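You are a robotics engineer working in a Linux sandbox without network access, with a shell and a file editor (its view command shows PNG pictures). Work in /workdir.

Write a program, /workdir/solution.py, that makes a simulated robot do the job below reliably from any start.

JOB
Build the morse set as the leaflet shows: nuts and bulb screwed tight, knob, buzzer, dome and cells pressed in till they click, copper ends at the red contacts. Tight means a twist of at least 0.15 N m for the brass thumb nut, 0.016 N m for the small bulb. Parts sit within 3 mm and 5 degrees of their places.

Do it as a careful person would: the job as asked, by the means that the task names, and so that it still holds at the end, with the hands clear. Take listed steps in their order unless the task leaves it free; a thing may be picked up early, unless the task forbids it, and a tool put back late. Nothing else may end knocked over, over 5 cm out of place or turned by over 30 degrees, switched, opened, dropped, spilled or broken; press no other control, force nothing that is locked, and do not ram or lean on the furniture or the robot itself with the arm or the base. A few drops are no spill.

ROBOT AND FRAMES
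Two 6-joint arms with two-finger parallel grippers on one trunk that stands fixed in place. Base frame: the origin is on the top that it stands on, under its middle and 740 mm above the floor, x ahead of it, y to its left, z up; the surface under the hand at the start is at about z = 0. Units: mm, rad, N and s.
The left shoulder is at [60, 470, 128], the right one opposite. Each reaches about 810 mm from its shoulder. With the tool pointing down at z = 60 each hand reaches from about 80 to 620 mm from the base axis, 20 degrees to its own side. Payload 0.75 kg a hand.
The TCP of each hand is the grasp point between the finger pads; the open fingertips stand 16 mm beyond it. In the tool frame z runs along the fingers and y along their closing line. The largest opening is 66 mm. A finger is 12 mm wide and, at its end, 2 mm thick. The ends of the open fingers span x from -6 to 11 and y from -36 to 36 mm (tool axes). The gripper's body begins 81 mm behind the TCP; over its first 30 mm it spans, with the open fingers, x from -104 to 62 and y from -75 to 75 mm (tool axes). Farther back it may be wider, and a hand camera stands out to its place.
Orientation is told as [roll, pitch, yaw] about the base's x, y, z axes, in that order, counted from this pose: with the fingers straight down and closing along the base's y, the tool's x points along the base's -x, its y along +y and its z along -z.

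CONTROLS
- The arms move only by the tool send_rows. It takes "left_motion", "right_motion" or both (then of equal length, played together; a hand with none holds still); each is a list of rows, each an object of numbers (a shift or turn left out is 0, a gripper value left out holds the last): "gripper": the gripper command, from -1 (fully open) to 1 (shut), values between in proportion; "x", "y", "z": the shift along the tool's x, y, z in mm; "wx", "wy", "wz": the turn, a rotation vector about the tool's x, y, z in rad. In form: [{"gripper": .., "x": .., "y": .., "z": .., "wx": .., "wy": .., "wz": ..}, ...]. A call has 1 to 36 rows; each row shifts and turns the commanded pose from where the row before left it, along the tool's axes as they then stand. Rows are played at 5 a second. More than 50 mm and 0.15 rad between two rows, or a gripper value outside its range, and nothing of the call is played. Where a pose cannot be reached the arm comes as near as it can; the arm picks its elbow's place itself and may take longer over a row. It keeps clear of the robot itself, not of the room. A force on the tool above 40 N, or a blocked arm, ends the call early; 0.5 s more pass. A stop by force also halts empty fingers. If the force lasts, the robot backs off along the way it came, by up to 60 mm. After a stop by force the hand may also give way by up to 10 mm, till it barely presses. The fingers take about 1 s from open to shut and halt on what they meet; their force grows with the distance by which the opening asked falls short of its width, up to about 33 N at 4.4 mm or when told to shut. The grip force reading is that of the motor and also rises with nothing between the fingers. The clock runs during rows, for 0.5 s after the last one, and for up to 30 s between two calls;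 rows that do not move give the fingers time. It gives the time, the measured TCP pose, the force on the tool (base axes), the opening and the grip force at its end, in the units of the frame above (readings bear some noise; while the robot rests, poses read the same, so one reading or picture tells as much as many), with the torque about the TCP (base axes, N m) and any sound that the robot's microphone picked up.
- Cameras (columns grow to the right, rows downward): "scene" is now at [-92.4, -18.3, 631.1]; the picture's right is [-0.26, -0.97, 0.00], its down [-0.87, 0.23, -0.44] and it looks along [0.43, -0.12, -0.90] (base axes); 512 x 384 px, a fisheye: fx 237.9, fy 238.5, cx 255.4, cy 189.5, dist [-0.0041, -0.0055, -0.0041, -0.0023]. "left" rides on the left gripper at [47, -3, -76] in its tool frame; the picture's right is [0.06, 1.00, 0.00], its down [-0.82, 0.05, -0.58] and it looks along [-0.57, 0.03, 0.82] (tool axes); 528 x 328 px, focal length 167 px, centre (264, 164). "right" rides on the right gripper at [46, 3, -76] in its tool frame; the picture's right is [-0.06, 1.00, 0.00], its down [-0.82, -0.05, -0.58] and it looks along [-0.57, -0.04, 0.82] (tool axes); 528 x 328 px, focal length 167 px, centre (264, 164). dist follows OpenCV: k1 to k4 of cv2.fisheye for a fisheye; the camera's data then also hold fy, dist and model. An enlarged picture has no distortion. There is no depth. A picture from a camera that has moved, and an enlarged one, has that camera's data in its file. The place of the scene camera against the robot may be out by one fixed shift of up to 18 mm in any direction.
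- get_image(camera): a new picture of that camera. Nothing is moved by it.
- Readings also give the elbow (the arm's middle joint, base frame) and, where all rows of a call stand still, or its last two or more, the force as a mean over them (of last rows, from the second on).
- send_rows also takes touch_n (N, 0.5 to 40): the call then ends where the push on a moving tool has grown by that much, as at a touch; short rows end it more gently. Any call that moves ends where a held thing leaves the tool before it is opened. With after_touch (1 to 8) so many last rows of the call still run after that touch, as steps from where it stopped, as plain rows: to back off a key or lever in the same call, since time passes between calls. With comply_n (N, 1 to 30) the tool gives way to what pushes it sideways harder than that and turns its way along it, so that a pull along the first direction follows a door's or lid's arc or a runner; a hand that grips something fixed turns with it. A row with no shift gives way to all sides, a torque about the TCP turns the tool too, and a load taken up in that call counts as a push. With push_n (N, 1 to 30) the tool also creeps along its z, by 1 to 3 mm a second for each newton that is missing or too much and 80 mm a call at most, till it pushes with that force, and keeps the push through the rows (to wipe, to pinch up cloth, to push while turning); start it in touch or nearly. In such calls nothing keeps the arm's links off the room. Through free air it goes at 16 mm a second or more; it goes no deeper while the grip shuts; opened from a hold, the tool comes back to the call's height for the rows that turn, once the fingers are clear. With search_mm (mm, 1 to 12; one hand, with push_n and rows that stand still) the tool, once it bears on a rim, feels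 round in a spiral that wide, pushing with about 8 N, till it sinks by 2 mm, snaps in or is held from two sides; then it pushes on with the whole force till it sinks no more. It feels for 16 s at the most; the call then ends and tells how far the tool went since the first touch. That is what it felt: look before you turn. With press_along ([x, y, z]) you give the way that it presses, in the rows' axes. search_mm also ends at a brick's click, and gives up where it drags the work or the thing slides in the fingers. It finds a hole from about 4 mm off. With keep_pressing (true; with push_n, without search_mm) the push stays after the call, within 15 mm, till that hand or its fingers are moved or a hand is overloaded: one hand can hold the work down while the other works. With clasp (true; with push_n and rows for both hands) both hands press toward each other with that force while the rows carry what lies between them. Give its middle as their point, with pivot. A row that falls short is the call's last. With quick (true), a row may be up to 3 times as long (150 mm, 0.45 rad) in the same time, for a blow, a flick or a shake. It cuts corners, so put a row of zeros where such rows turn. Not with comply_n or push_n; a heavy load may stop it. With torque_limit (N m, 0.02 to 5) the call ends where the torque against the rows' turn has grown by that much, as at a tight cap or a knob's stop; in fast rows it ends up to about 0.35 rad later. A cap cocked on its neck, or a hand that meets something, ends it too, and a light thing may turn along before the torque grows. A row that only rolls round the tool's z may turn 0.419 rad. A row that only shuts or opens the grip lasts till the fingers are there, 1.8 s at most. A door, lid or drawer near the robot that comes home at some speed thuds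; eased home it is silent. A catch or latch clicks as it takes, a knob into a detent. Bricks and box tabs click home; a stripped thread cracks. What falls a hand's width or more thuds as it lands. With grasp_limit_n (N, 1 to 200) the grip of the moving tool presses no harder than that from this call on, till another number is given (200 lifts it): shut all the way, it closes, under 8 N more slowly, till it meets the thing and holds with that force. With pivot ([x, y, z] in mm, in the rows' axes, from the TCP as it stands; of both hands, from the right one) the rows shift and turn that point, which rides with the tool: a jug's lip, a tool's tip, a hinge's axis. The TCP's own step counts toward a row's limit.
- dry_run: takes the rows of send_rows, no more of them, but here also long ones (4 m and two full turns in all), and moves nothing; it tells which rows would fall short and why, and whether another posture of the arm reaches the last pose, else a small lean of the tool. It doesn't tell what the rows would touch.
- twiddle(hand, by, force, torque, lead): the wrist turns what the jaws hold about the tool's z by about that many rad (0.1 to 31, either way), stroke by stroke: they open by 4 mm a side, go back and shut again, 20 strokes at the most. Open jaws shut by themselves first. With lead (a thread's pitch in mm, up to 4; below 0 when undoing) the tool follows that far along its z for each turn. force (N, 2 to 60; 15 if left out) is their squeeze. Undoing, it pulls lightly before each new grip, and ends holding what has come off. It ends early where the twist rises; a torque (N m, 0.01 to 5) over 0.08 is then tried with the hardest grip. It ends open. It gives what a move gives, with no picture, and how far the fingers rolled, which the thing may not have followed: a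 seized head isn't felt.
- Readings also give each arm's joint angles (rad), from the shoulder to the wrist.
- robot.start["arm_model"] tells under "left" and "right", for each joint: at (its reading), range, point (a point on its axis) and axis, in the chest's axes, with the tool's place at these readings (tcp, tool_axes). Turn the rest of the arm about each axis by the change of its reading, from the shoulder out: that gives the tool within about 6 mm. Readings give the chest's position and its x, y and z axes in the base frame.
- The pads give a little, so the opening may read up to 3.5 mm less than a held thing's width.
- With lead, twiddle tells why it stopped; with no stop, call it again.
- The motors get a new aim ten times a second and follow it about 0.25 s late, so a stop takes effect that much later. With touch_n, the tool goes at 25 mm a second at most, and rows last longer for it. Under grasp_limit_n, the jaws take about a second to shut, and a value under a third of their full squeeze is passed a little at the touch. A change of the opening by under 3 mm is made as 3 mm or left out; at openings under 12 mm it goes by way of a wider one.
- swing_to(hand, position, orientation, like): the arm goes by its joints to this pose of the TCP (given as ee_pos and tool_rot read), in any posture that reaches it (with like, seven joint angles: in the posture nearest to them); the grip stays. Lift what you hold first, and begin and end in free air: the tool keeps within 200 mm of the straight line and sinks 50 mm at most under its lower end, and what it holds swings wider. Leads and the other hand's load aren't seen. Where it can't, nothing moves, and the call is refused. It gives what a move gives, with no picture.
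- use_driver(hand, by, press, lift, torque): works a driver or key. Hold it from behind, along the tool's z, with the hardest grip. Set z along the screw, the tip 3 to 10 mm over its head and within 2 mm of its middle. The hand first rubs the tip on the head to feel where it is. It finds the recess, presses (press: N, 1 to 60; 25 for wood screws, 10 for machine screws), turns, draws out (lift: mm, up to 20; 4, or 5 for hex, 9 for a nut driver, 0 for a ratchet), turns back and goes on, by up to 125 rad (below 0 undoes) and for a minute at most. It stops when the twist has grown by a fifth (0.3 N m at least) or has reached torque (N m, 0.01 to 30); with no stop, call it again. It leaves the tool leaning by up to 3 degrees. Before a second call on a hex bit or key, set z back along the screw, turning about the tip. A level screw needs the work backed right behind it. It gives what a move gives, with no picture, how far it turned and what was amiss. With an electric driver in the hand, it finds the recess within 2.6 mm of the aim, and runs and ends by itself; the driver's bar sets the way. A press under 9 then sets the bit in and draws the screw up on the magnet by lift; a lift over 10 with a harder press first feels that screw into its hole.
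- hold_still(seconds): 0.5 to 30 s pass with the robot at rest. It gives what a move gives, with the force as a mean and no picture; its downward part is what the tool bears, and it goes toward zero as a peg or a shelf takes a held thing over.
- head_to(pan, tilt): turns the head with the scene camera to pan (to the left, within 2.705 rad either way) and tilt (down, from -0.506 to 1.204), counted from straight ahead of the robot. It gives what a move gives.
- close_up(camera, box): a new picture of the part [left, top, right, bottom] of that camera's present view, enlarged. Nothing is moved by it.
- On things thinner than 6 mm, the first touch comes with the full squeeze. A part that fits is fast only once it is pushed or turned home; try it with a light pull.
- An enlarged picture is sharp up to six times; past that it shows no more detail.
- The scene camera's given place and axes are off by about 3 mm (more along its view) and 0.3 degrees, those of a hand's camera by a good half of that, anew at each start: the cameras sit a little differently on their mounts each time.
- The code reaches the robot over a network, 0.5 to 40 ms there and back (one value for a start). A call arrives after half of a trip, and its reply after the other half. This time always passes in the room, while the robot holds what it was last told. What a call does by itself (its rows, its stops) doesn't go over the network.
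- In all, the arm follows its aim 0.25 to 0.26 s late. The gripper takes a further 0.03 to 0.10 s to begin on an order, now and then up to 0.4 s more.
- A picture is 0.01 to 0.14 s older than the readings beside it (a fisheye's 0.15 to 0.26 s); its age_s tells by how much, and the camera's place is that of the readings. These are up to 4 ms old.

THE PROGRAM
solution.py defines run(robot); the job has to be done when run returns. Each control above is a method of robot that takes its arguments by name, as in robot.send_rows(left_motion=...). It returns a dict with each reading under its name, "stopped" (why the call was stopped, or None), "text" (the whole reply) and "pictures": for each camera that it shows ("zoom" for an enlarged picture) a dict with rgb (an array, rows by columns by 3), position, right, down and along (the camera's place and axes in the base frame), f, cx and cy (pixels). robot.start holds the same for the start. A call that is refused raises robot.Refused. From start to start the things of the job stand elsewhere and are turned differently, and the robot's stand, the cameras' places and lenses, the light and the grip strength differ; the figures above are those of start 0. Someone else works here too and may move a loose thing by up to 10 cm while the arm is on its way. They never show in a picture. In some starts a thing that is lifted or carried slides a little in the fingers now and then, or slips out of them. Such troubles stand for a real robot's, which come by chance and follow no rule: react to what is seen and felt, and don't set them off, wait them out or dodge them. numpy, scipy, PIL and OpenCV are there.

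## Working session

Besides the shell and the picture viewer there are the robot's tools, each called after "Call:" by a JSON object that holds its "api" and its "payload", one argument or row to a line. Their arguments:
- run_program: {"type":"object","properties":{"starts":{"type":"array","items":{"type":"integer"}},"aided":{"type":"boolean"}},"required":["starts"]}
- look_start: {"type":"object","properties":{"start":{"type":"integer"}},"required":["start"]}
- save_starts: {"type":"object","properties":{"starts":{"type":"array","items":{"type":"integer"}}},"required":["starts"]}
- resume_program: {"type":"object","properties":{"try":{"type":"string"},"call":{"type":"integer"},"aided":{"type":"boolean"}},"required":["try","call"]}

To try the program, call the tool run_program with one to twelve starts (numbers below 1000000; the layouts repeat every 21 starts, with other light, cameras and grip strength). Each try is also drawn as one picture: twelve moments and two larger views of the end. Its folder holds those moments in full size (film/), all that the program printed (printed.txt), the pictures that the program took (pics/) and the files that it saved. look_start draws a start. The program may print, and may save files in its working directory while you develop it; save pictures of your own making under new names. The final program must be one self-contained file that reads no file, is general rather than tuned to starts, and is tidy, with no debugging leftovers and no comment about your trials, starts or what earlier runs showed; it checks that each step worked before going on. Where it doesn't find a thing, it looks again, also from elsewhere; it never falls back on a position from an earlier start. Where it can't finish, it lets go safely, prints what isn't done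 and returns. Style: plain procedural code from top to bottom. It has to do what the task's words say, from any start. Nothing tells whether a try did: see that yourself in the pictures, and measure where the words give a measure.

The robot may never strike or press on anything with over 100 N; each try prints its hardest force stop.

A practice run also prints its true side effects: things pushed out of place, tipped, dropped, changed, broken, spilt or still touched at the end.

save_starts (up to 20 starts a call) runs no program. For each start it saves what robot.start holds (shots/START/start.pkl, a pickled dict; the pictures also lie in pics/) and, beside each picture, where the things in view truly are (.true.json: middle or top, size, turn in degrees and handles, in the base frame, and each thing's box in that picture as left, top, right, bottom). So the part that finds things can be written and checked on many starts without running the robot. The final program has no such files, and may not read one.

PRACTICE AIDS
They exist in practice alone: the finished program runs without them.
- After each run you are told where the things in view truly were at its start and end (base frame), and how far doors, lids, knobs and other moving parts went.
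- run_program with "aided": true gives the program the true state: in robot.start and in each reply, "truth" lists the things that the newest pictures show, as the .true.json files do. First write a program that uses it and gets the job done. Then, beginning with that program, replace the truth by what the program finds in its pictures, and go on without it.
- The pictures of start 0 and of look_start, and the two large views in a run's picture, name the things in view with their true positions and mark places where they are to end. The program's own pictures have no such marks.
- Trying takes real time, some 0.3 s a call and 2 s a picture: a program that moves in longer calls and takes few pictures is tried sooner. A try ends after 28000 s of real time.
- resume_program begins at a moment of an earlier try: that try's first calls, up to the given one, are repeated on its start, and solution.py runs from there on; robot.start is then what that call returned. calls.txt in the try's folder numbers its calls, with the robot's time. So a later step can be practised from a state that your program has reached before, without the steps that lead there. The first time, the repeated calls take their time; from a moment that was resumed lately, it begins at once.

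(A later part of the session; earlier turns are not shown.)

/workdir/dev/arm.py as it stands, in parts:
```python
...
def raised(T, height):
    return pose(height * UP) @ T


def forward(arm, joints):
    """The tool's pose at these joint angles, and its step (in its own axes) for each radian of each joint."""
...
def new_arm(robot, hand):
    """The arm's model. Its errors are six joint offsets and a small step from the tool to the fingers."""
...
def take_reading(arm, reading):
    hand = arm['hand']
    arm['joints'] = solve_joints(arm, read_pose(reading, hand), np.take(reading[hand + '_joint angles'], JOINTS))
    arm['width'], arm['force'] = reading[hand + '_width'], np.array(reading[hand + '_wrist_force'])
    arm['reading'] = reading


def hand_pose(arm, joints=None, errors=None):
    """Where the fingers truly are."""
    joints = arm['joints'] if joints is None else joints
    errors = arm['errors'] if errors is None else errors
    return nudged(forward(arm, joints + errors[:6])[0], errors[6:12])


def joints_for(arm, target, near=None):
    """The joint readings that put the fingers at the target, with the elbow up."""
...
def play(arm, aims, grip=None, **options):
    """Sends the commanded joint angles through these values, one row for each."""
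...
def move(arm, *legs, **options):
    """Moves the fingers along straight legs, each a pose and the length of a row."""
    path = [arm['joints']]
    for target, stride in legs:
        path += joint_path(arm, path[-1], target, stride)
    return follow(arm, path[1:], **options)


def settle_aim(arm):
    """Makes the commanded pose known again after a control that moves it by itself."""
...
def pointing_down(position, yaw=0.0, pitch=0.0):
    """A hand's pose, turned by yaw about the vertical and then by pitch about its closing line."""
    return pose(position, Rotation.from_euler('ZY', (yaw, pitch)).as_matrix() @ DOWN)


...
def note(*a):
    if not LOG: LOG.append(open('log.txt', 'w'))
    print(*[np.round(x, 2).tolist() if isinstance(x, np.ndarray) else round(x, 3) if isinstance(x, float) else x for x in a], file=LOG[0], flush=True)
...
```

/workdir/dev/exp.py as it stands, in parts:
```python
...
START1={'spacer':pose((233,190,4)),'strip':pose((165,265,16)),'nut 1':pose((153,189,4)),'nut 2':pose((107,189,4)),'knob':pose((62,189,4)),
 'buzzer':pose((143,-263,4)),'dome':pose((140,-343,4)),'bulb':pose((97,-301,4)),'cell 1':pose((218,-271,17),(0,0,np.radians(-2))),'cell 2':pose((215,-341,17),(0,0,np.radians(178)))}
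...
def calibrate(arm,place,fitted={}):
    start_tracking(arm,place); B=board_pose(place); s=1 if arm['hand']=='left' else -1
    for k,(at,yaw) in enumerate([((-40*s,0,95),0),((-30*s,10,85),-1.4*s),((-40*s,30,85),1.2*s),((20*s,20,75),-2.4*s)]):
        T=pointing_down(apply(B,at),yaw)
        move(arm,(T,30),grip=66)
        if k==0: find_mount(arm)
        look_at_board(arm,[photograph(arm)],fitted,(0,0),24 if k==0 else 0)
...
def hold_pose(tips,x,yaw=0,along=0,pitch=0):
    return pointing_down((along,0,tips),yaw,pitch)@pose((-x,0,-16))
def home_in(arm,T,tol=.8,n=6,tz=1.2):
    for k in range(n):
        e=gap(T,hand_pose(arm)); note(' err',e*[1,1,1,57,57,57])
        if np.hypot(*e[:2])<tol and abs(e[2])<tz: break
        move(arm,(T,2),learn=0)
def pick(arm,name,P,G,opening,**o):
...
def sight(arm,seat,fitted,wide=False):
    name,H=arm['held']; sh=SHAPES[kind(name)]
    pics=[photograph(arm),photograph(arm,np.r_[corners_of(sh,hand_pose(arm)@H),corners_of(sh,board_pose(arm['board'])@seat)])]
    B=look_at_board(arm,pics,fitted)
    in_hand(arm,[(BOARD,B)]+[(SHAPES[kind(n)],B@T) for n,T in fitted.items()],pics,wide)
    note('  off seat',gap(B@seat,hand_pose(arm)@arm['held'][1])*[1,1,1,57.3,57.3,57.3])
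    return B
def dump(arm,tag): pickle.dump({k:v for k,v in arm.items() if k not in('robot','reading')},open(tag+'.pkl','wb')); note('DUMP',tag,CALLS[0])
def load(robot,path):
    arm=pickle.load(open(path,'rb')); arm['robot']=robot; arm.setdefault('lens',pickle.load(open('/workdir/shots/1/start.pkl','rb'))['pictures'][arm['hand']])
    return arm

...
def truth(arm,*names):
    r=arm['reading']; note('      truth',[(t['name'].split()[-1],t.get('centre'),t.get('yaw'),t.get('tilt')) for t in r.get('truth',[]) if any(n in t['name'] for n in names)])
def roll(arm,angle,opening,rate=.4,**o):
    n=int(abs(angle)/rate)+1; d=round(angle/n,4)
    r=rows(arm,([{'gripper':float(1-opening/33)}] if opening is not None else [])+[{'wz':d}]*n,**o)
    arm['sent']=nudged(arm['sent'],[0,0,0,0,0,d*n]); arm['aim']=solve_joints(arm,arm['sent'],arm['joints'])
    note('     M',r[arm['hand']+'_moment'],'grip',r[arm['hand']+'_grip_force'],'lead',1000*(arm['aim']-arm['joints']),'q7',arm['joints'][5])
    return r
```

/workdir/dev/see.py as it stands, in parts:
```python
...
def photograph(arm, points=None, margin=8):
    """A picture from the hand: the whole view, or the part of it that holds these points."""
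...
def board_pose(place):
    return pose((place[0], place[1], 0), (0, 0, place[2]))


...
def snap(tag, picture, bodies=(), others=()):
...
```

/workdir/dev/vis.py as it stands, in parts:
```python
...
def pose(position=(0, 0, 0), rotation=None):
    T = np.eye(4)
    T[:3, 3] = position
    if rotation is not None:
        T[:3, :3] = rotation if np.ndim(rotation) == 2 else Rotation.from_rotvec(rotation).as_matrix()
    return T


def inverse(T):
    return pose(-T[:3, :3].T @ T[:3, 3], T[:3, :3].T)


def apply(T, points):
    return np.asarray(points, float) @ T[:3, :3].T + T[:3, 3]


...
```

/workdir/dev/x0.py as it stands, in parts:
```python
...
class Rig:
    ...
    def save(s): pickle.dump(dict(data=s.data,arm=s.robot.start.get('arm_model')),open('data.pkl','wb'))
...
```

View /workdir/start0/pics/000_scene.png

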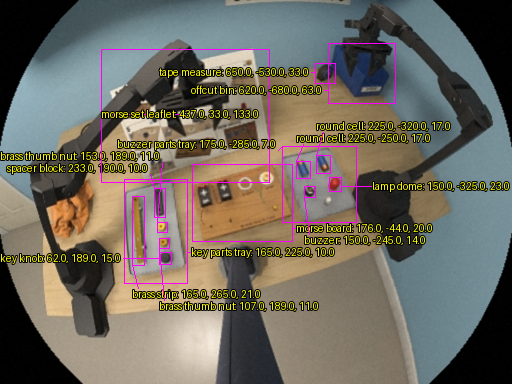

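```bash
cd /workdir; cat tmp/sn.py tmp/mont.py; ls runs/017_start1 runs/017_start1/snap; tail -60 runs/017_start1/log.txt | cut -c1-260; python -c "
import json;d=json.load(open('shots/1/pics/000_scene.true.json'));print(json.dumps(d)[:3000])"; ls shots/1 shots/1/pics
```

```text
import sys,glob
sys.path.insert(0,'/workdir/tmp')
from mont import mont
d=glob.glob('/workdir/runs/%03d_*'%int(sys.argv[1]))[0]
ids=[]
for a in sys.argv[4:]:
    ids+=list(range(int(a.split('-')[0]),int(a.split('-')[1])+1)) if '-' in a else [int(a)]
mont([d+'/snap/%03d.jpg'%i for i in ids],'/workdir/tmp/a.png',int(sys.argv[2]),float(sys.argv[3]))
import sys
from PIL import Image
def mont(files,out,cols=2,scale=1.0):
    ims=[Image.open(f).convert('RGB') if isinstance(f,str) else Image.fromarray(f) for f in files]
    ims=[i.resize((int(i.width*scale),int(i.height*scale)),Image.LANCZOS) if scale!=1 else i for i in ims]
    w=max(i.width for i in ims);h=max(i.height for i in ims)
    rows=(len(ims)+cols-1)//cols
    W=Image.new('RGB',(w*cols,h*rows))
    for i,im in enumerate(ims): W.paste(im,((i%cols)*w,(i//cols)*h))
    W.save(out)
if __name__=='__main__':
    mont(sys.argv[3:],'/workdir/tmp/a.png',int(sys.argv[1]),float(sys.argv[2]))
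runs/017_start1:
calls.txt
film
film.png
log.txt
pics
printed.txt
snap
solution.py
tight.pkl

runs/017_start1/snap:
001.jpg
   #116 l send_rows 8 {'torque_limit': 0.2, 'grasp_limit_n': 15} t 201.2 [129.8, 24.87, 57.14] w 24.6 F [-0.8, 3.3, -0.1]
     M [-0.33, 0.1, 0.09] grip 13.2 lead [0.11, -14.57, -8.91, -2.54, -0.85, -10.92] q7 0.471
      truth [('board', [181.0, -17.0, 20.0], -90.0, 0), ('strip', [126.0, -12.0, 34.0], -89.0, 1), ('nut', [126.0, 23.0, 42.0], 94.0, 0), ('nut', [107.0, 189.0, 11.0], 90.0, 0)]
   #117 l send_rows 7  t 203.3 [130.95, 24.67, 57.17] w 34.6 F [-0.5, 7.2, -1.9]
     M [-0.23, -0.06, 0.0] grip 0.0 lead [-0.57, -14.43, -9.09, 0.84, -0.84, -1.03] q7 2.461
   #118 l send_rows 8 {'torque_limit': 0.2, 'grasp_limit_n': 15} t 206.0 [130.59, 24.16, 57.05] w 24.8 F [0.2, -3.0, 0.3]
     M [0.0, 0.05, 0.02] grip 12.8 lead [0.6, -14.47, -9.44, -0.05, 4.04, -12.41] q7 0.473
      truth [('board', [181.0, -17.0, 20.0], -90.0, 0), ('strip', [126.0, -12.0, 34.0], -89.0, 1), ('nut', [126.0, 23.0, 41.0], -20.0, 0), ('nut', [107.0, 189.0, 11.0], 90.0, 0)]
   #119 l send_rows 7  t 208.1 [131.73, 23.99, 57.05] w 33.7 F [0.8, -5.0, 0.1]
     M [-0.06, -0.01, 0.03] grip 0.1 lead [1.47, -15.33, -8.02, -0.49, 1.77, 7.49] q7 2.452
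   #120 l send_rows 8 {'torque_limit': 0.2, 'grasp_limit_n': 15} t 212.0 [130.48, 24.36, 56.85] w 24.5 F [-0.4, 2.6, -0.2]
     M [-0.16, 0.16, 0.1] grip 13.2 lead [0.44, -14.09, -10.79, -0.05, 5.01, -12.64] q7 0.473
      truth [('board', [181.0, -17.0, 20.0], -90.0, 0), ('strip', [126.0, -12.0, 34.0], -89.0, 1), ('nut', [126.0, 23.0, 41.0], -134.0, 0), ('nut', [107.0, 189.0, 11.0], 90.0, 0)]
   #121 l send_rows 7  t 214.1 [131.14, 24.58, 56.96] w 34.5 F [1.2, -1.1, 0.3]
     M [0.23, 0.14, 0.08] grip 0.1 lead [0.4, -14.17, -10.27, -0.58, 1.57, 2.37] q7 2.457
   #122 l send_rows 8 {'torque_limit': 0.2, 'grasp_limit_n': 15} t 216.8 [130.29, 24.56, 56.85] w 24.4 F [-0.5, 1.0, -0.8]
     M [-0.4, 0.07, 0.05] grip 12.2 lead [0.29, -13.97, -10.98, -0.6, 4.13, -9.69] q7 0.47
      truth [('board', [181.0, -17.0, 20.0], -90.0, 0), ('strip', [126.0, -11.0, 34.0], -89.0, 1), ('nut', [126.0, 23.0, 41.0], 113.0, 0), ('nut', [107.0, 189.0, 11.0], 90.0, 0)]
   #123 l send_rows 7  t 218.9 [131.05, 24.3, 57.64] w 34.4 F [0.7, -0.3, 0.1]
     M [0.28, 0.12, 0.03] grip 0.1 lead [1.11, -15.22, -6.03, -3.08, -3.48, 1.92] q7 2.458
   #124 l send_rows 8 {'torque_limit': 0.2, 'grasp_limit_n': 15} t 221.7 [130.09, 24.67, 57.15] w 24.6 F [-0.9, 1.0, -0.7]
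     M [-0.35, 0.12, 0.07] grip 16.1 lead [0.29, -14.23, -9.47, -1.55, 1.14, -11.48] q7 0.471
      truth [('board', [181.0, -17.0, 20.0], -90.0, 0), ('strip', [126.0, -11.0, 34.0], -90.0, 1), ('nut', [126.0, 23.0, 40.0], -1.0, 0), ('nut', [107.0, 189.0, 11.0], 90.0, 0)]
   #125 l send_rows 7  t 223.8 [131.04, 23.88, 57.15] w 34.6 F [0.5, 0.3, 0.1]
     M [-0.06, -0.04, -0.01] grip 0.2 lead [-0.11, -15.15, -7.96, -0.43, 1.61, 3.57] q7 2.456
   #126 l send_rows 8 {'torque_limit': 0.2, 'grasp_limit_n': 15} t 226.5 [130.1, 24.77, 56.94] w 24.6 F [-1.5, 11.1, -1.7]
     M [-0.34, 0.04, 0.09] grip 13.8 lead [0.73, -15.25, -8.53, -2.53, -0.52, -12.79] q7 0.473
      truth [('board', [181.0, -17.0, 20.0], -90.0, 0), ('strip', [126.0, -11.0, 34.0], -90.0, 1), ('nut', [126.0, 23.0, 40.0], -113.0, 0), ('nut', [107.0, 189.0, 11.0], 90.0, 0)]
   #127 l send_rows 7  t 228.6 [130.74, 23.98, 57.06] w 34.6 F [0.6, -2.5, 0.6]
     M [0.24, 0.11, 0.06] grip 0.0 lead [-0.69, -15.63, -7.53, -0.52, 0.38, -2.08] q7 2.461
   #128 l send_rows 8 {'torque_limit': 0.2, 'grasp_limit_n': 15} t 231.3 [130.0, 24.77, 56.94] w 24.3 F [-0.3, 2.0, -0.5]
     M [-0.28, 0.19, 0.09] grip 16.0 lead [0.5, -15.17, -8.66, -2.51, -0.42, -15.13] q7 0.475
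      truth [('board', [181.0, -17.0, 20.0], -90.0, 0), ('strip', [126.0, -11.0, 34.0], -89.0, 1), ('nut', [126.0, 23.0, 40.0], 133.0, 0), ('nut', [107.0, 189.0, 11.0], 90.0, 0)]
   #129 l send_rows 7  t 233.5 [131.15, 24.89, 57.06] w 34.3 F [0.7, -4.0, -0.5]
     M [0.26, 0.13, 0.03] grip 0.1 lead [0.65, -14.87, -8.75, -0.91, -2.12, 4.31] q7 2.455
   #130 l send_rows 8 {'torque_limit': 0.2, 'grasp_limit_n': 15} t 236.2 [130.29, 24.47, 56.94] w 24.5 F [-0.1, 1.9, 0.1]
     M [-0.27, -0.05, 0.05] grip 12.5 lead [0.65, -15.15, -8.69, -1.52, 1.35, -14.43] q7 0.474
      truth [('board', [181.0, -16.0, 20.0], -90.0, 0), ('strip', [126.0, -11.0, 34.0], -90.0, 1), ('nut', [126.0, 23.0, 39.0], 19.0, 0), ('nut', [107.0, 189.0, 11.0], 90.0, 0)]
   #131 l send_rows 7  t 238.3 [131.24, 24.08, 57.16] w 34.5 F [0.7, -3.1, 1.5]
     M [0.26, 0.14, 0.08] grip 0.0 lead [0.11, -15.08, -8.05, 0.28, 0.9, 1.19] q7 2.458
   #132 l send_rows 8 {'torque_limit': 0.2, 'grasp_limit_n': 15} t 241.2 [129.8, 24.87, 56.85] w 24.8 F [-0.5, 1.3, -3.5]
     M [-0.29, 0.13, 0.11] grip 12.8 lead [-0.29, -15.24, -8.88, -1.57, -0.65, -12.49] q7 0.472
      truth [('board', [181.0, -17.0, 20.0], -90.0, 0), ('strip', [126.0, -11.0, 34.0], -90.0, 1), ('nut', [126.0, 23.0, 39.0], -93.0, 0), ('nut', [107.0, 189.0, 11.0], 90.0, 0)]
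   #133 l send_rows 7  t 243.3 [130.74, 24.28, 56.96] w 33.8 F [-0.1, -1.3, 0.7]
     M [0.13, 0.01, 0.01] grip 0.0 lead [-0.58, -14.89, -9.09, -0.57, 1.13, 0.77] q7 2.458
   #134 l send_rows 8 {'torque_limit': 0.2, 'grasp_limit_n': 15} t 246.4 [129.69, 25.17, 56.75] w 24.3 F [1.3, -3.0, 1.0]
     M [0.05, 0.17, 0.11] grip 15.2 lead [-0.04, -14.05, -11.22, -2.49, 1.11, -18.94] q7 0.478
      truth [('board', [181.0, -16.0, 20.0], -90.0, 0), ('strip', [126.0, -11.0, 35.0], -90.0, 0), ('nut', [126.0, 23.0, 39.0], 154.0, 0), ('nut', [107.0, 189.0, 11.0], 90.0, 0)]
   #135 l send_rows 7  t 248.5 [130.83, 24.68, 56.86] w 34.3 F [-0.9, 1.6, -1.3]
     M [0.08, 0.04, -0.03] grip 0.1 lead [-0.21, -13.89, -11.09, -0.61, 2.08, 3.07] q7 2.456
   #136 l send_rows 8 {'torque_limit': 0.2, 'grasp_limit_n': 15} t 252.4 [130.28, 24.27, 56.93] w 24.4 F [0.3, -1.4, 0.1]
     M [-0.18, 0.06, 0.13] grip 13.0 lead [0.94, -14.09, -10.46, -2.45, 4.79, -15.98] q7 0.475
      truth [('board', [181.0, -16.0, 20.0], -90.0, 0), ('strip', [126.0, -11.0, 35.0], -90.0, 0), ('nut', [126.0, 23.0, 39.0], 119.0, 0), ('nut', [107.0, 189.0, 11.0], 90.0, 0)]
   #137 l send_rows 7  t 254.5 [131.25, 24.69, 57.56] w 34.4 F [-0.2, 0.4, -0.5]
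     M [0.11, 0.06, -0.01] grip 0.0 lead [0.8, -14.86, -6.95, -0.89, -3.93, 4.01] q7 2.455
   #138 l send_rows 8 {'torque_limit': 0.2, 'grasp_limit_n': 15} t 259.7 [124.94, 25.31, 57.46] w 0.0 F [-0.5, 1.1, 0.4] stopped in row 8 (left hand): the held thing left the tool; the commanded pose is now the measured one
     M [-0.21, -0.14, -0.02] grip 26.4 lead [-10.24, -13.92, -8.86, -3.08, -6.95, -10.29] q7 0.47
      truth [('board', [186.0, -27.0, 20.0], -88.0, 0), ('strip', [131.0, -24.0, 35.0], -88.0, 0), ('nut', [129.0, 11.0, 39.0], 118.0, 0), ('nut', [107.0, 189.0, 11.0], 90.0, 0)]
DUMP tight 138
      snap 1 t
{"time_s": 0.0, "things": [{"name": "morse board", "centre": [183.0, -18.0, 20.0], "size": [250.0, 170.0, 39.0], "yaw": -90.0, "tilt": 0, "foot_top_z": [0.0, 39.0], "box": [259, 146, 359, 234]}, {"name": "spacer block", "centre": [233.0, 190.0, 10.0], "size": [85.0, 22.0, 12.0], "yaw": 0.0, "tilt": 0, "foot_top_z": [4.0, 16.0], "box": [242, 133, 262, 160]}, {"name": "brass strip", "centre": [165.0, 265.0, 21.0], "size": [210.0, 20.0, 10.0], "yaw": 0.0, "tilt": 0, "foot_top_z": [16.0, 26.0], "box": [199, 126, 239, 186]}, {"name": "brass thumb nut", "centre": [153.0, 189.0, 11.0], "size": [25.0, 25.0, 14.0], "yaw": 90.0, "tilt": 0, "foot_top_z": [4.0, 19.0], "box": [236, 163, 245, 172]}, {"name": "brass thumb nut", "centre": [107.0, 189.0, 11.0], "size": [25.0, 25.0, 14.0], "yaw": 90.0, "tilt": 0, "foot_top_z": [4.0, 19.0], "box": [229, 176, 238, 186]}, {"name": "round cell", "centre": [218.0, -271.0, 17.0], "size": [26.0, 50.0, 26.0], "yaw": -92.0, "tilt": 0, "foot_top_z": [4.0, 30.0], "box": [385, 201, 397, 220]}, {"name": "round cell", "centre": [215.0, -341.0, 17.0], "size": [26.0, 50.0, 26.0], "yaw": 88.0, "tilt": 0, "foot_top_z": [4.0, 30.0], "box": [404, 211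, 415, 229]}, {"name": "key knob", "centre": [62.0, 189.0, 15.0], "size": [30.0, 30.0, 21.0], "yaw": 90.0, "tilt": 0, "foot_top_z": [4.0, 25.0], "box": [220, 188, 232, 200]}, {"name": "buzzer", "centre": [143.0, -263.0, 14.0], "size": [30.0, 30.0, 20.0], "yaw": 88.0, "tilt": 0, "foot_top_z": [4.0, 24.0], "box": [378, 227, 390, 239]}, {"name": "lamp dome", "centre": [140.0, -343.0, 23.0], "size": [30.0, 30.0, 38.0], "yaw": 88.0, "tilt": 0, "foot_top_z": [4.0, 42.0], "box": [398, 237, 413, 250]}, {"name": "orange t-shirt", "centre": [289.0, 547.0, 31.0], "corners": [[196.0, 498.0, 1.0], [387.0, 470.0, 18.0], [378.0, 568.0, 74.0], [218.0, 651.0, 2.0]], "top_z": 101.0, "own_corners": [[321.0, 558.0, 9.0], [295.0, 565.0, 1.0], [231.0, 633.0, 1.0], [316.0, 447.0, 2.0]], "lies_open": 0.21, "neck": [245.0, 530.0, 2.0], "box": [137, 69, 203, 128]}, {"name": "buzzer parts tray", "centre": [167.0, -304.0, 7.0], "size": [170.0, 220.0, 13.0], "yaw": -92.0, "tilt": 0, "foot_top_z": [0.0, 13.0], "box": [358, 188, 424, 282]}, {"name": "magnifying glass", "centre": [630.0, 560.0, 9.0], "size": [190.0, 83.0, 18.0], "yaw": -65.0, "tilt": 0, "foot_top_z": [0.0, 18.0], "handles": [[610.0, 603.0, 9.0]], "box": [192, 41, 236, 57]}, {"name": "tape measure", "centre": [650.0, -530.0, 33.0], "size": [72.0, 32.0, 67.0], "yaw": -70.0, "tilt": 1, "foot_top_z": [0.0, 67.0], "box": [445, 128, 465, 148]}, {"name": "key parts tray", "centre": [165.0, 225.0, 10.0], "size": [170.0, 270.0, 19.0], "yaw": -90.0, "tilt": 0, "foot_top_z": [0.0, 19.0], "box": [186, 119, 275, 212]}, {"name": "morse set leaflet", "centre": [415.0, -15.0, 133.0], "size": [420.0, 193.0, 265.0], "yaw": -89.0, "tilt": 0, "foot_top_z": [0.0, 265.0], "box": [262, 33, 438, 179]}]}
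shots/1:
pics
start.pkl

shots/1/pics:
000_left.json
000_left.png
000_left.true.json
000_right.json
000_right.png
000_right.true.json
000_scene.json
000_scene.png
000_scene.true.json
```

```bash
cd /workdir; cat > solution.py <<'EOF'
import sys; sys.path.insert(0,'/workdir/dev')
from exp import *
def run(robot):
    a=load(robot,'/workdir/runs/017_start1/tight.pkl'); CALLS[0]=133; a['held']=None
    take_reading(a,robot.start); settle_aim(a)
    T=hand_pose(a); T[2,3]=52.5
    move(a,(T,2)); home_in(a,T)
    snap('t',photograph(a,apply(T,[(-20,-25,0),(20,25,20)])))
    r=roll(a,1.5,0,.3,grasp_limit_n=200); truth(a,'nut','board','strip')
    for k in range(16):
        r=roll(a,.1,None,.1); truth(a,'nut','board','strip')
        if r['stopped']: break
    snap('t',photograph(a))
EOF
```

```text
(no output)
```

Call:
{"api": "resume_program", "payload": {
  "try": "017_start1",
  "call": 133,
  "aided": true
}}

```text
start 1: the program ran to its end; ended at 265 s after 23 calls; force stops 0; side effects: morse nut0 is still touched; picture: runs/018_start1/film.png
truly, at the start (base frame, mm): morse board middle [183.0, -18.0, 20.0], turned -90.0 degrees; spacer block middle [233.0, 190.0, 10.0], turned 0.0 degrees; brass strip middle [165.0, 265.0, 21.0], turned 0.0 degrees; brass thumb nut middle [153.0, 189.0, 11.0], turned 90.0 degrees; brass thumb nut middle [107.0, 189.0, 11.0], turned 90.0 degrees; round cell middle [218.0, -271.0, 17.0], turned -92.0 degrees; round cell middle [215.0, -341.0, 17.0], turned 88.0 degrees; key knob middle [62.0, 189.0, 15.0], turned 90.0 degrees; buzzer middle [143.0, -263.0, 14.0], turned 88.0 degrees; lamp dome middle [140.0, -343.0, 23.0], turned 88.0 degrees; orange t-shirt middle [289.0, 547.0, 31.0], its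 own corners (two of the hem, then the upper outer ends) [[321.0, 558.0, 9.0], [295.0, 565.0, 1.0], [231.0, 633.0, 1.0], [316.0, 447.0, 2.0]], the middle of its top edge [245.0, 530.0, 2.0], 21% lying open; buzzer parts tray middle [167.0, -304.0, 7.0], turned -92.0 degrees; magnifying glass middle [630.0, 560.0, 9.0], turned -65.0 degrees; tape measure middle [650.0, -530.0, 33.0], turned -70.0 degrees; key parts tray middle [165.0, 225.0, 10.0], turned -90.0 degrees; morse set leaflet middle [415.0, -15.0, 133.0], turned -89.0 degrees
truly, at the end (base frame, mm): morse board middle [181.0, -16.0, 20.0], turned -90.0 degrees; spacer block middle [128.0, 53.0, 24.0], turned -90.0 degrees; brass strip middle [126.0, -10.0, 35.0], turned -91.0 degrees; brass thumb nut middle [127.0, 25.0, 39.0], turned 106.0 degrees; brass thumb nut middle [107.0, 189.0, 11.0], turned 90.0 degrees; round cell middle [218.0, -271.0, 17.0], turned -92.0 degrees; round cell middle [215.0, -341.0, 17.0], turned 88.0 degrees; key knob middle [62.0, 189.0, 15.0], turned 90.0 degrees; buzzer middle [143.0, -263.0, 14.0], turned 88.0 degrees; lamp dome middle [140.0, -343.0, 23.0], turned 88.0 degrees; key parts tray middle [165.0, 225.0, 10.0], turned -90.0 degrees; morse set leaflet middle [415.0, -15.0, 133.0], turned -89.0 degrees; buzzer parts tray middle [167.0, -304.0, 7.0], turned -92.0 degrees; tape measure middle [650.0, -530.0, 33.0], turned -70.0 degrees
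```

```bash
cd /workdir; cat runs/018_start1/log.txt | cut -c1-230 | sed -e "s/, ('nut', \[107.0, 189.0, 11.0\], 90.0, 0)//"
```

```text
   #134 l swing_to 0  t 244.0 [130.64, 23.98, 57.06] w 33.8 F [-0.1, 4.6, -0.4]
   #135 l send_rows 5  t 245.5 [130.47, 24.6, 50.74] w 33.8 F [0.4, -0.6, 4.1]
 err [-0.43, 0.5, 1.76, -0.02, 0.13, 0.04]
   #136 l send_rows 4  t 246.8 [130.61, 23.1, 52.44] w 33.8 F [-1.8, 11.5, -1.1]
 err [0.77, -0.42, 0.06, -0.06, -0.11, -0.09]
   #137 l send_rows 3  t 247.9 [130.51, 23.89, 51.56] w 33.8 F [2.2, -11.8, -0.9]
 err [0.15, 0.08, 0.94, -0.06, -0.22, -0.09]
      snap 1 t
   #139 l send_rows 7 {'grasp_limit_n': 200} t 250.1 [130.0, 24.23, 51.56] w 24.1 F [2.0, -10.0, -0.1]
     M [0.04, 0.19, 0.11] grip 33.3 lead [0.74, -27.79, 1.11, -0.68, -4.63, -15.12] q7 0.986
      truth [('board', [181.0, -16.0, 20.0], -90.0, 0), ('strip', [126.0, -11.0, 35.0], -90.0, 0), ('nut', [126.0, 23.0, 39.0], -178.0, 0)]
   #140 l send_rows 2  t 251.0 [129.94, 24.38, 51.45] w 24.1 F [1.2, -5.4, 0.5]
     M [-0.03, -0.05, 0.0] grip 33.2 lead [1.19, -25.93, -2.35, -1.76, -0.23, -4.15] q7 0.875
      truth [('board', [181.0, -16.0, 20.0], -90.0, 0), ('strip', [126.0, -11.0, 35.0], -90.0, 0), ('nut', [126.0, 23.0, 39.0], 176.0, 0)]
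   #141 l send_rows 2  t 251.9 [130.22, 24.72, 51.66] w 24.1 F [-0.2, 2.3, -0.9]
     M [-0.4, -0.06, 0.04] grip 32.9 lead [1.73, -25.24, -2.74, -1.21, -1.11, -7.83] q7 0.779
      truth [('board', [181.0, -16.0, 20.0], -90.0, 0), ('strip', [126.0, -11.0, 35.0], -90.0, 0), ('nut', [126.0, 24.0, 39.0], 170.0, 0)]
   #142 l send_rows 2  t 252.8 [130.7, 25.18, 51.66] w 24.1 F [0.2, -4.0, 0.9]
     M [0.15, 0.07, 0.0] grip 33.0 lead [3.35, -25.46, -2.39, -2.16, -3.25, -8.84] q7 0.68
      truth [('board', [181.0, -16.0, 20.0], -90.0, 0), ('strip', [127.0, -10.0, 35.0], -90.0, 0), ('nut', [127.0, 24.0, 39.0], 165.0, 0)]
   #143 l send_rows 2  t 253.7 [130.38, 25.02, 51.56] w 24.1 F [-0.2, -0.9, -0.2]
     M [-0.19, 0.0, 0.01] grip 32.7 lead [2.2, -25.87, -2.07, -1.12, -2.82, -6.38] q7 0.577
      truth [('board', [181.0, -16.0, 20.0], -90.0, 0), ('strip', [126.0, -11.0, 35.0], -90.0, 0), ('nut', [126.0, 24.0, 39.0], 159.0, 0)]
   #144 l send_rows 2  t 254.6 [130.36, 25.07, 51.57] w 24.1 F [1.2, -5.1, 0.5]
     M [-0.02, 0.0, -0.02] grip 33.2 lead [2.09, -25.95, -1.92, -0.85, -3.02, -11.58] q7 0.483
      truth [('board', [181.0, -16.0, 20.0], -90.0, 0), ('strip', [126.0, -11.0, 35.0], -90.0, 0), ('nut', [126.0, 24.0, 39.0], 153.0, 0)]
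   #145 l send_rows 2  t 255.5 [130.44, 25.23, 51.56] w 24.1 F [0.2, -3.7, -1.3]
     M [-0.42, -0.07, 0.02] grip 33.3 lead [2.84, -24.3, -4.68, -2.11, 0.39, -3.22] q7 0.374
      truth [('board', [181.0, -16.0, 20.0], -90.0, 0), ('strip', [126.0, -11.0, 35.0], -90.0, 0), ('nut', [126.0, 24.0, 39.0], 147.0, 0)]
   #146 l send_rows 2  t 256.4 [130.64, 25.49, 51.56] w 24.1 F [2.0, -8.4, -0.2]
     M [0.2, 0.1, 0.04] grip 32.8 lead [3.74, -24.97, -3.56, -3.08, -2.03, -8.95] q7 0.28
      truth [('board', [181.0, -16.0, 20.0], -90.0, 0), ('strip', [126.0, -10.0, 35.0], -90.0, 0), ('nut', [127.0, 24.0, 39.0], 142.0, 0)]
   #147 l send_rows 2  t 257.3 [130.64, 25.53, 51.57] w 24.1 F [0.6, -2.2, 0.0]
     M [-0.23, -0.1, 0.06] grip 33.1 lead [2.95, -24.75, -3.91, -1.11, -1.52, -9.52] q7 0.181
      truth [('board', [181.0, -16.0, 20.0], -90.0, 0), ('strip', [126.0, -10.0, 35.0], -90.0, 0), ('nut', [127.0, 24.0, 39.0], 136.0, 0)]
   #148 l send_rows 2  t 258.2 [130.64, 25.59, 51.57] w 24.1 F [3.1, -11.8, -0.2]
     M [0.35, 0.02, 0.12] grip 33.1 lead [3.21, -24.71, -3.98, -1.75, -1.43, -12.98] q7 0.084
      truth [('board', [181.0, -16.0, 20.0], -90.0, 0), ('strip', [126.0, -10.0, 35.0], -91.0, 0), ('nut', [127.0, 24.0, 39.0], 130.0, 0)]
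   #149 l send_rows 2  t 259.1 [130.65, 25.94, 51.56] w 24.1 F [0.6, -8.0, 0.6]
     M [0.26, 0.01, 0.14] grip 33.3 lead [3.64, -23.78, -5.52, -2.6, -0.78, -18.15] q7 -0.011
      truth [('board', [181.0, -16.0, 20.0], -90.0, 0), ('strip', [126.0, -10.0, 35.0], -91.0, 0), ('nut', [126.0, 25.0, 39.0], 125.0, 0)]
   #150 l send_rows 2  t 260.0 [130.67, 25.98, 51.57] w 24.1 F [0.7, -6.9, -0.4]
     M [0.25, -0.01, 0.19] grip 32.4 lead [3.14, -24.31, -4.62, -1.35, -2.01, -22.19] q7 -0.106
      truth [('board', [181.0, -16.0, 20.0], -90.0, 0), ('strip', [126.0, -10.0, 35.0], -91.0, 0), ('nut', [126.0, 25.0, 39.0], 120.0, 0)]
   #151 l send_rows 2  t 260.9 [130.66, 25.73, 51.56] w 24.1 F [1.7, -8.5, 0.8]
     M [0.14, -0.03, 0.18] grip 32.6 lead [3.4, -22.68, -7.35, -2.3, 3.29, -29.42] q7 -0.199
      truth [('board', [181.0, -16.0, 20.0], -90.0, 0), ('strip', [126.0, -10.0, 35.0], -91.0, 0), ('nut', [126.0, 25.0, 39.0], 116.0, 0)]
   #152 l send_rows 2  t 261.8 [130.7, 26.78, 51.38] w 24.2 F [1.5, -7.9, -0.1]
     M [0.31, 0.02, 0.19] grip 33.2 lead [3.56, -22.21, -8.82, -1.82, 0.55, -30.51] q7 -0.298
      truth [('board', [181.0, -16.0, 20.0], -90.0, 0), ('strip', [126.0, -10.0, 35.0], -91.0, 0), ('nut', [127.0, 25.0, 39.0], 115.0, 0)]
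   #153 l send_rows 2  t 262.7 [130.72, 26.82, 51.37] w 24.2 F [0.1, -2.2, -0.4]
     M [0.03, 0.02, 0.31] grip 33.6 lead [3.79, -22.03, -9.13, -2.41, 0.97, -37.01] q7 -0.391
      truth [('board', [181.0, -16.0, 20.0], -90.0, 0), ('strip', [126.0, -10.0, 35.0], -91.0, 0), ('nut', [127.0, 25.0, 39.0], 111.0, 0)]
   #154 l send_rows 2  t 263.6 [130.95, 27.17, 51.37] w 24.2 F [-0.1, -0.5, -0.4]
     M [-0.13, -0.12, 0.35] grip 32.9 lead [4.86, -21.87, -9.39, -3.72, -0.02, -43.39] q7 -0.485
      truth [('board', [181.0, -16.0, 20.0], -90.0, 0), ('strip', [126.0, -10.0, 35.0], -91.0, 0), ('nut', [127.0, 25.0, 39.0], 107.0, 0)]
   #155 l send_rows 2  t 264.5 [131.5, 27.81, 51.69] w 24.3 F [-0.4, -0.5, -0.2]
     M [-0.24, -0.02, 0.39] grip 33.1 lead [5.47, -21.04, -9.63, -1.97, -2.52, -47.58] q7 -0.581
      truth [('board', [181.0, -16.0, 20.0], -90.0, 0), ('strip', [126.0, -10.0, 35.0], -91.0, 0), ('nut', [127.0, 25.0, 39.0], 106.0, 0)]
      snap 2 t
```

```bash
cd /workdir; tail -3 runs/018_start1/calls.txt; cat > solution.py <<'EOF'
import sys; sys.path.insert(0,'/workdir/dev')
from exp import *
def run(robot):
    a=load(robot,'/workdir/runs/017_start1/tight.pkl'); CALLS[0]=155; a['held']=None
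    take_reading(a,robot.start); a['sent']=forward(a,a['joints']+np.array([5.47, -21.04, -9.63, -1.97, -2.52, -47.58])/1000)[0]
    for k in range(14):
        r=roll(a,.08,None,.1); truth(a,'nut','board','strip')
        if r['stopped']: break
    snap('t',photograph(a))
EOF
```

```text
154 263.6 s send_rows
155 264.5 s send_rows
156 264.5 s get_image
```

Call:
{"api": "resume_program", "payload": {
  "try": "018_start1",
  "call": 155,
  "aided": true
}}

```text
start 1: the program ran to its end; ended at 274 s after 15 calls; force stops 0; side effects: morse nut0 is still touched; picture: runs/019_start1/film.png
truly, at the start (base frame, mm): morse board middle [183.0, -18.0, 20.0], turned -90.0 degrees; spacer block middle [233.0, 190.0, 10.0], turned 0.0 degrees; brass strip middle [165.0, 265.0, 21.0], turned 0.0 degrees; brass thumb nut middle [153.0, 189.0, 11.0], turned 90.0 degrees; brass thumb nut middle [107.0, 189.0, 11.0], turned 90.0 degrees; round cell middle [218.0, -271.0, 17.0], turned -92.0 degrees; round cell middle [215.0, -341.0, 17.0], turned 88.0 degrees; key knob middle [62.0, 189.0, 15.0], turned 90.0 degrees; buzzer middle [143.0, -263.0, 14.0], turned 88.0 degrees; lamp dome middle [140.0, -343.0, 23.0], turned 88.0 degrees; orange t-shirt middle [289.0, 547.0, 31.0], its own corners (two of the hem, then the upper outer ends) [[321.0, 558.0, 9.0], [295.0, 565.0, 1.0], [231.0, 633.0, 1.0], [316.0, 447.0, 2.0]], the middle of its top edge [245.0, 530.0, 2.0], 21% lying open; buzzer parts tray middle [167.0, -304.0, 7.0], turned -92.0 degrees; magnifying glass middle [630.0, 560.0, 9.0], turned -65.0 degrees; tape measure middle [650.0, -530.0, 33.0], turned -70.0 degrees; key parts tray middle [165.0, 225.0, 10.0], turned -90.0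 degrees; morse set leaflet middle [415.0, -15.0, 133.0], turned -89.0 degrees
truly, at the end (base frame, mm): morse board middle [172.0, -19.0, 20.0], turned -97.0 degrees; spacer block middle [126.0, 55.0, 24.0], turned -97.0 degrees; brass strip middle [118.0, -7.0, 35.0], turned -97.0 degrees; brass thumb nut middle [122.0, 27.0, 39.0], turned 88.0 degrees; brass thumb nut middle [107.0, 189.0, 11.0], turned 90.0 degrees; round cell middle [218.0, -271.0, 17.0], turned -92.0 degrees; round cell middle [215.0, -341.0, 17.0], turned 88.0 degrees; key knob middle [62.0, 189.0, 15.0], turned 90.0 degrees; buzzer middle [143.0, -263.0, 14.0], turned 88.0 degrees; lamp dome middle [140.0, -343.0, 23.0], turned 88.0 degrees; key parts tray middle [165.0, 225.0, 10.0], turned -90.0 degrees; morse set leaflet middle [415.0, -15.0, 133.0], turned -89.0 degrees; buzzer parts tray middle [167.0, -304.0, 7.0], turned -92.0 degrees; tape measure middle [650.0, -530.0, 33.0], turned -70.0 degrees
```

```bash
cd /workdir; cat runs/019_start1/log.txt | cut -c1-230 | sed -e "s/, ('nut', \[107.0, 189.0, 11.0\], 90.0, 0)//"
```

```text
   #156 l send_rows 1  t 265.2 [132.04, 28.66, 51.69] w 24.1 F [0.9, -4.7, 3.1]
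     M [-0.11, -0.01, 0.22] grip 32.5 lead [7.77, -20.51, -9.77, -3.49, -7.03, -25.69] q7 -0.682
      truth [('board', [181.0, -16.0, 20.0], -90.0, 0), ('strip', [126.0, -10.0, 35.0], -91.0, 0), ('nut', [127.0, 25.0, 39.0], 105.0, 0)]
   #157 l send_rows 1  t 265.9 [132.97, 29.31, 51.59] w 24.0 F [1.4, -4.4, -0.5]
     M [-0.17, 0.04, 0.31] grip 32.9 lead [10.29, -19.8, -11.32, -4.31, -7.11, -30.8] q7 -0.757
      truth [('board', [181.0, -16.0, 20.0], -90.0, 0), ('strip', [126.0, -10.0, 35.0], -91.0, 0), ('nut', [127.0, 25.0, 39.0], 105.0, 0)]
   #158 l send_rows 1  t 266.6 [133.51, 29.51, 51.62] w 24.0 F [1.9, -7.0, 2.5]
     M [0.28, 0.12, 0.37] grip 33.1 lead [9.93, -19.09, -12.43, -0.53, -6.12, -37.77] q7 -0.83
      truth [('board', [181.0, -16.0, 20.0], -90.0, 0), ('strip', [126.0, -10.0, 35.0], -91.0, 0), ('nut', [126.0, 24.0, 39.0], 105.0, 0)]
   #159 l send_rows 1  t 267.4 [134.23, 29.44, 51.62] w 23.6 F [1.6, -2.5, -0.9]
     M [0.28, 0.09, 0.43] grip 32.9 lead [11.24, -19.18, -12.29, -0.06, -5.29, -50.65] q7 -0.897
      truth [('board', [181.0, -16.0, 20.0], -90.0, 0), ('strip', [126.0, -10.0, 35.0], -91.0, 0), ('nut', [126.0, 24.0, 39.0], 105.0, 0)]
   #160 l send_rows 1  t 268.1 [135.38, 29.87, 51.63] w 23.0 F [2.4, -2.0, -0.1]
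     M [0.26, 0.15, 0.27] grip 33.3 lead [13.63, -19.19, -12.26, 0.41, -6.47, -23.48] q7 -1.005
      truth [('board', [181.0, -16.0, 20.0], -90.0, 0), ('strip', [126.0, -11.0, 35.0], -91.0, 0), ('nut', [126.0, 24.0, 39.0], 104.0, 0)]
   #161 l send_rows 1  t 268.8 [135.92, 29.78, 51.65] w 22.6 F [2.5, 1.3, 0.0]
     M [0.28, 0.07, 0.35] grip 32.3 lead [13.49, -19.92, -11.02, 3.36, -7.3, -45.88] q7 -1.062
      truth [('board', [181.0, -16.0, 20.0], -90.0, 0), ('strip', [126.0, -11.0, 35.0], -91.0, 0), ('nut', [126.0, 24.0, 39.0], 104.0, 0)]
   #162 l send_rows 1  t 269.5 [136.15, 29.58, 51.65] w 22.6 F [1.1, 2.0, 0.3]
     M [0.1, 0.03, 0.52] grip 33.4 lead [13.48, -20.16, -10.62, 4.29, -6.71, -59.29] q7 -1.129
      truth [('board', [180.0, -17.0, 20.0], -91.0, 0), ('strip', [125.0, -10.0, 35.0], -91.0, 0), ('nut', [126.0, 24.0, 39.0], 100.0, 0)]
   #163 l send_rows 1  t 270.2 [136.39, 29.49, 51.66] w 22.6 F [2.0, 2.4, 0.4]
     M [-0.09, -0.03, 0.58] grip 33.2 lead [13.6, -20.13, -10.66, 5.0, -5.99, -61.48] q7 -1.206
      truth [('board', [179.0, -17.0, 20.0], -92.0, 0), ('strip', [125.0, -10.0, 35.0], -92.0, 0), ('nut', [126.0, 24.0, 39.0], 96.0, 0)]
   #164 l send_rows 1  t 270.9 [136.44, 29.49, 51.76] w 22.6 F [0.8, 3.6, -0.4]
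     M [0.04, 0.08, 0.48] grip 32.6 lead [13.53, -20.11, -10.33, 5.17, -6.54, -60.63] q7 -1.287
      truth [('board', [178.0, -19.0, 20.0], -94.0, 0), ('strip', [123.0, -10.0, 35.0], -94.0, 0), ('nut', [125.0, 25.0, 39.0], 92.0, 0)]
   #165 l send_rows 1  t 271.6 [136.69, 29.49, 51.56] w 22.1 F [1.1, 1.8, -0.1]
     M [0.37, 0.03, 0.31] grip 33.1 lead [13.87, -20.14, -11.01, 5.43, -5.27, -39.4] q7 -1.389
      truth [('board', [176.0, -20.0, 20.0], -95.0, 0), ('strip', [121.0, -9.0, 35.0], -96.0, 0), ('nut', [125.0, 25.0, 39.0], 90.0, 0)]
   #166 l send_rows 1  t 272.3 [137.31, 29.6, 51.96] w 21.4 F [1.1, 2.6, 0.0]
     M [0.09, 0.09, 0.37] grip 32.5 lead [15.12, -18.35, -12.49, 5.66, -3.54, -52.26] q7 -1.456
      truth [('board', [175.0, -20.0, 20.0], -95.0, 0), ('strip', [121.0, -9.0, 35.0], -96.0, 0), ('nut', [124.0, 25.0, 39.0], 90.0, 0)]
   #167 l send_rows 1  t 273.0 [137.66, 29.18, 51.97] w 20.4 F [3.1, -3.6, -0.4]
     M [0.29, 0.14, 0.2] grip 33.3 lead [14.9, -18.14, -12.83, 7.49, -0.84, -30.25] q7 -1.558
      truth [('board', [174.0, -20.0, 20.0], -96.0, 0), ('strip', [120.0, -9.0, 35.0], -96.0, 0), ('nut', [123.0, 26.0, 39.0], 89.0, 0)]
   #168 l send_rows 1  t 273.7 [138.09, 28.28, 51.55] w 19.5 F [3.7, -6.0, 0.1]
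     M [0.34, -0.08, 0.15] grip 32.6 lead [15.82, -19.79, -11.62, 6.55, 2.56, -24.94] q7 -1.643
      truth [('board', [173.0, -20.0, 20.0], -96.0, 0), ('strip', [119.0, -9.0, 35.0], -96.0, 0), ('nut', [123.0, 26.0, 39.0], 89.0, 0)]
   #169 l send_rows 1  t 274.4 [137.84, 28.56, 51.65] w 18.5 F [1.6, 3.8, -1.5]
     M [-0.21, 0.0, 0.14] grip 33.8 lead [15.19, -19.18, -12.23, 6.75, 1.61, -20.65] q7 -1.727
      truth [('board', [172.0, -19.0, 20.0], -97.0, 0), ('strip', [118.0, -7.0, 35.0], -97.0, 0), ('nut', [122.0, 27.0, 39.0], 88.0, 0)]
      snap 1 t
```

```bash
cd /workdir
cat >> dev/exp.py <<'EOF'
K=np.array([300,300,200,30,30,10.])
DATA=[]
def logk(arm):
    r=arm['reading']; T,J=forward(arm,arm['joints']); R=T[:3,:3]
    w=np.r_[R.T@np.array(r[arm['hand']+'_wrist_force'])/1000,R.T@np.array(r[arm['hand']+'_moment'])]
    DATA.append(np.r_[arm['aim']-arm['joints'],J.T@w]); np.save('k.npy',DATA)
def tilt(arm):
    return np.degrees(Rotation.from_matrix(hand_pose(arm)[:3,:3]@DOWN).as_euler('xyz'))
def push(arm,target,force,n=4):
    q=joints_for(arm,target,arm['joints']); T,J=forward(arm,q)
    tau=J[:3].T@(T[:3,:3].T@np.array([0,0,-force]))/1000
    side=np.clip(tau/np.abs(tau).max()*3,-1,1)
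    aim=q+arm['lead'].mean(0)+side*np.diff(arm['lead'],axis=0)[0]/2+tau/K
    r=play(arm,[arm['aim']+(aim-arm['aim'])*(k+1)/n for k in range(n)]+[aim]); logk(arm)
    note('     push',force,'off',hand_pose(arm)[:3,3]-target[:3,3],'tilt',tilt(arm),'lead',1000*(arm['aim']-arm['joints']))
    return r
def approach(arm,seat,hover,fitted,wide=True):
    name,H=arm['held']; B=board_pose(arm['board'])
    def goal(h): 
        P=B@seat; H=arm['held'][1]
        T=P@inverse(H); T=pose((0,0,0),np.eye(3))@T
        return raised(T,h)
    move(arm,(raised(hand_pose(arm),max(0,goal(hover+20)[2,3]-hand_pose(arm)[2,3])),10),(goal(hover+20),25),(goal(hover+6),5)); logk(arm)
    B=sight(arm,seat,fitted,wide)
    move(arm,(goal(hover),2)); logk(arm)
    B=sight(arm,seat,fitted)
    home_in(arm,goal(hover),.5); logk(arm)
    return goal(0)
EOF
cat > solution.py <<'EOF'
import sys; sys.path.insert(0,'/workdir/dev')
from exp import *
def run(robot):
    l=new_arm(robot,'left'); move(l,(pointing_down((200,280,220)),30))
    a=new_arm(robot,'right')
    calibrate(a,(183,-18,-np.pi/2)); dump(a,'cal')
    P=START1['buzzer']
    pick(a,'buzzer',P,hold_pose(9,2.5),46)
    seat=pose((*RING,18),(0,0,np.pi/2))
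    G=approach(a,seat,10,{}); truth(a,'buzzer','board'); dump(a,'hover')
    move(a,(G,2)); logk(a); truth(a,'buzzer','board')
    for f in (5,10,15,20,25):
        r=push(a,G,f); truth(a,'buzzer','board')
        if 'click' in r['text']: break
    sight(a,seat,{}); dump(a,'in')
EOF
```

```text
(no output)
```

Call:
{"api": "run_program", "payload": {
  "starts": [1],
  "aided": true
}}

```text
start 1: the program ran to its end; ended at 79 s after 44 calls; force stops 0; side effects: morse buzzer is still touched; picture: runs/020_start1/film.png
truly, at the start (base frame, mm): morse board middle [183.0, -18.0, 20.0], turned -90.0 degrees; spacer block middle [233.0, 190.0, 10.0], turned 0.0 degrees; brass strip middle [165.0, 265.0, 21.0], turned 0.0 degrees; brass thumb nut middle [153.0, 189.0, 11.0], turned 90.0 degrees; brass thumb nut middle [107.0, 189.0, 11.0], turned 90.0 degrees; round cell middle [218.0, -271.0, 17.0], turned -92.0 degrees; round cell middle [215.0, -341.0, 17.0], turned 88.0 degrees; key knob middle [62.0, 189.0, 15.0], turned 90.0 degrees; buzzer middle [143.0, -263.0, 14.0], turned 88.0 degrees; lamp dome middle [140.0, -343.0, 23.0], turned 88.0 degrees; orange t-shirt middle [289.0, 547.0, 31.0], its own corners (two of the hem, then the upper outer ends) [[321.0, 558.0, 9.0], [295.0, 565.0, 1.0], [231.0, 633.0, 1.0], [316.0, 447.0, 2.0]], the middle of its top edge [245.0, 530.0, 2.0], 21% lying open; buzzer parts tray middle [167.0, -304.0, 7.0], turned -92.0 degrees; magnifying glass middle [630.0, 560.0, 9.0], turned -65.0 degrees; tape measure middle [650.0, -530.0, 33.0], turned -70.0 degrees; key parts tray middle [165.0, 225.0, 10.0], turned -90.0 degrees; morse set leaflet middle [415.0, -15.0, 133.0], turned -89.0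 degrees
truly, at the end (base frame, mm): morse board middle [183.0, -18.0, 20.0], turned -90.0 degrees; spacer block middle [233.0, 190.0, 10.0], turned 0.0 degrees; brass strip middle [165.0, 265.0, 21.0], turned 0.0 degrees; brass thumb nut middle [153.0, 189.0, 11.0], turned 90.0 degrees; brass thumb nut middle [107.0, 189.0, 11.0], turned 90.0 degrees; round cell middle [218.0, -271.0, 17.0], turned -92.0 degrees; round cell middle [215.0, -341.0, 17.0], turned 88.0 degrees; key knob middle [62.0, 189.0, 15.0], turned 90.0 degrees; buzzer middle [223.0, -46.0, 28.0], turned 90.0 degrees; lamp dome middle [140.0, -343.0, 23.0], turned 88.0 degrees; morse set leaflet middle [415.0, -15.0, 133.0], turned -89.0 degrees; key parts tray middle [165.0, 225.0, 10.0], turned -90.0 degrees; buzzer parts tray middle [167.0, -304.0, 7.0], turned -92.0 degrees; orange t-shirt middle [289.0, 547.0, 31.0], its own corners (two of the hem, then the upper outer ends) [[321.0, 558.0, 9.0], [295.0, 565.0, 1.0], [231.0, 633.0, 1.0], [316.0, 447.0, 2.0]], the middle of its top edge [245.0, 530.0, 2.0], 21% lying open
```

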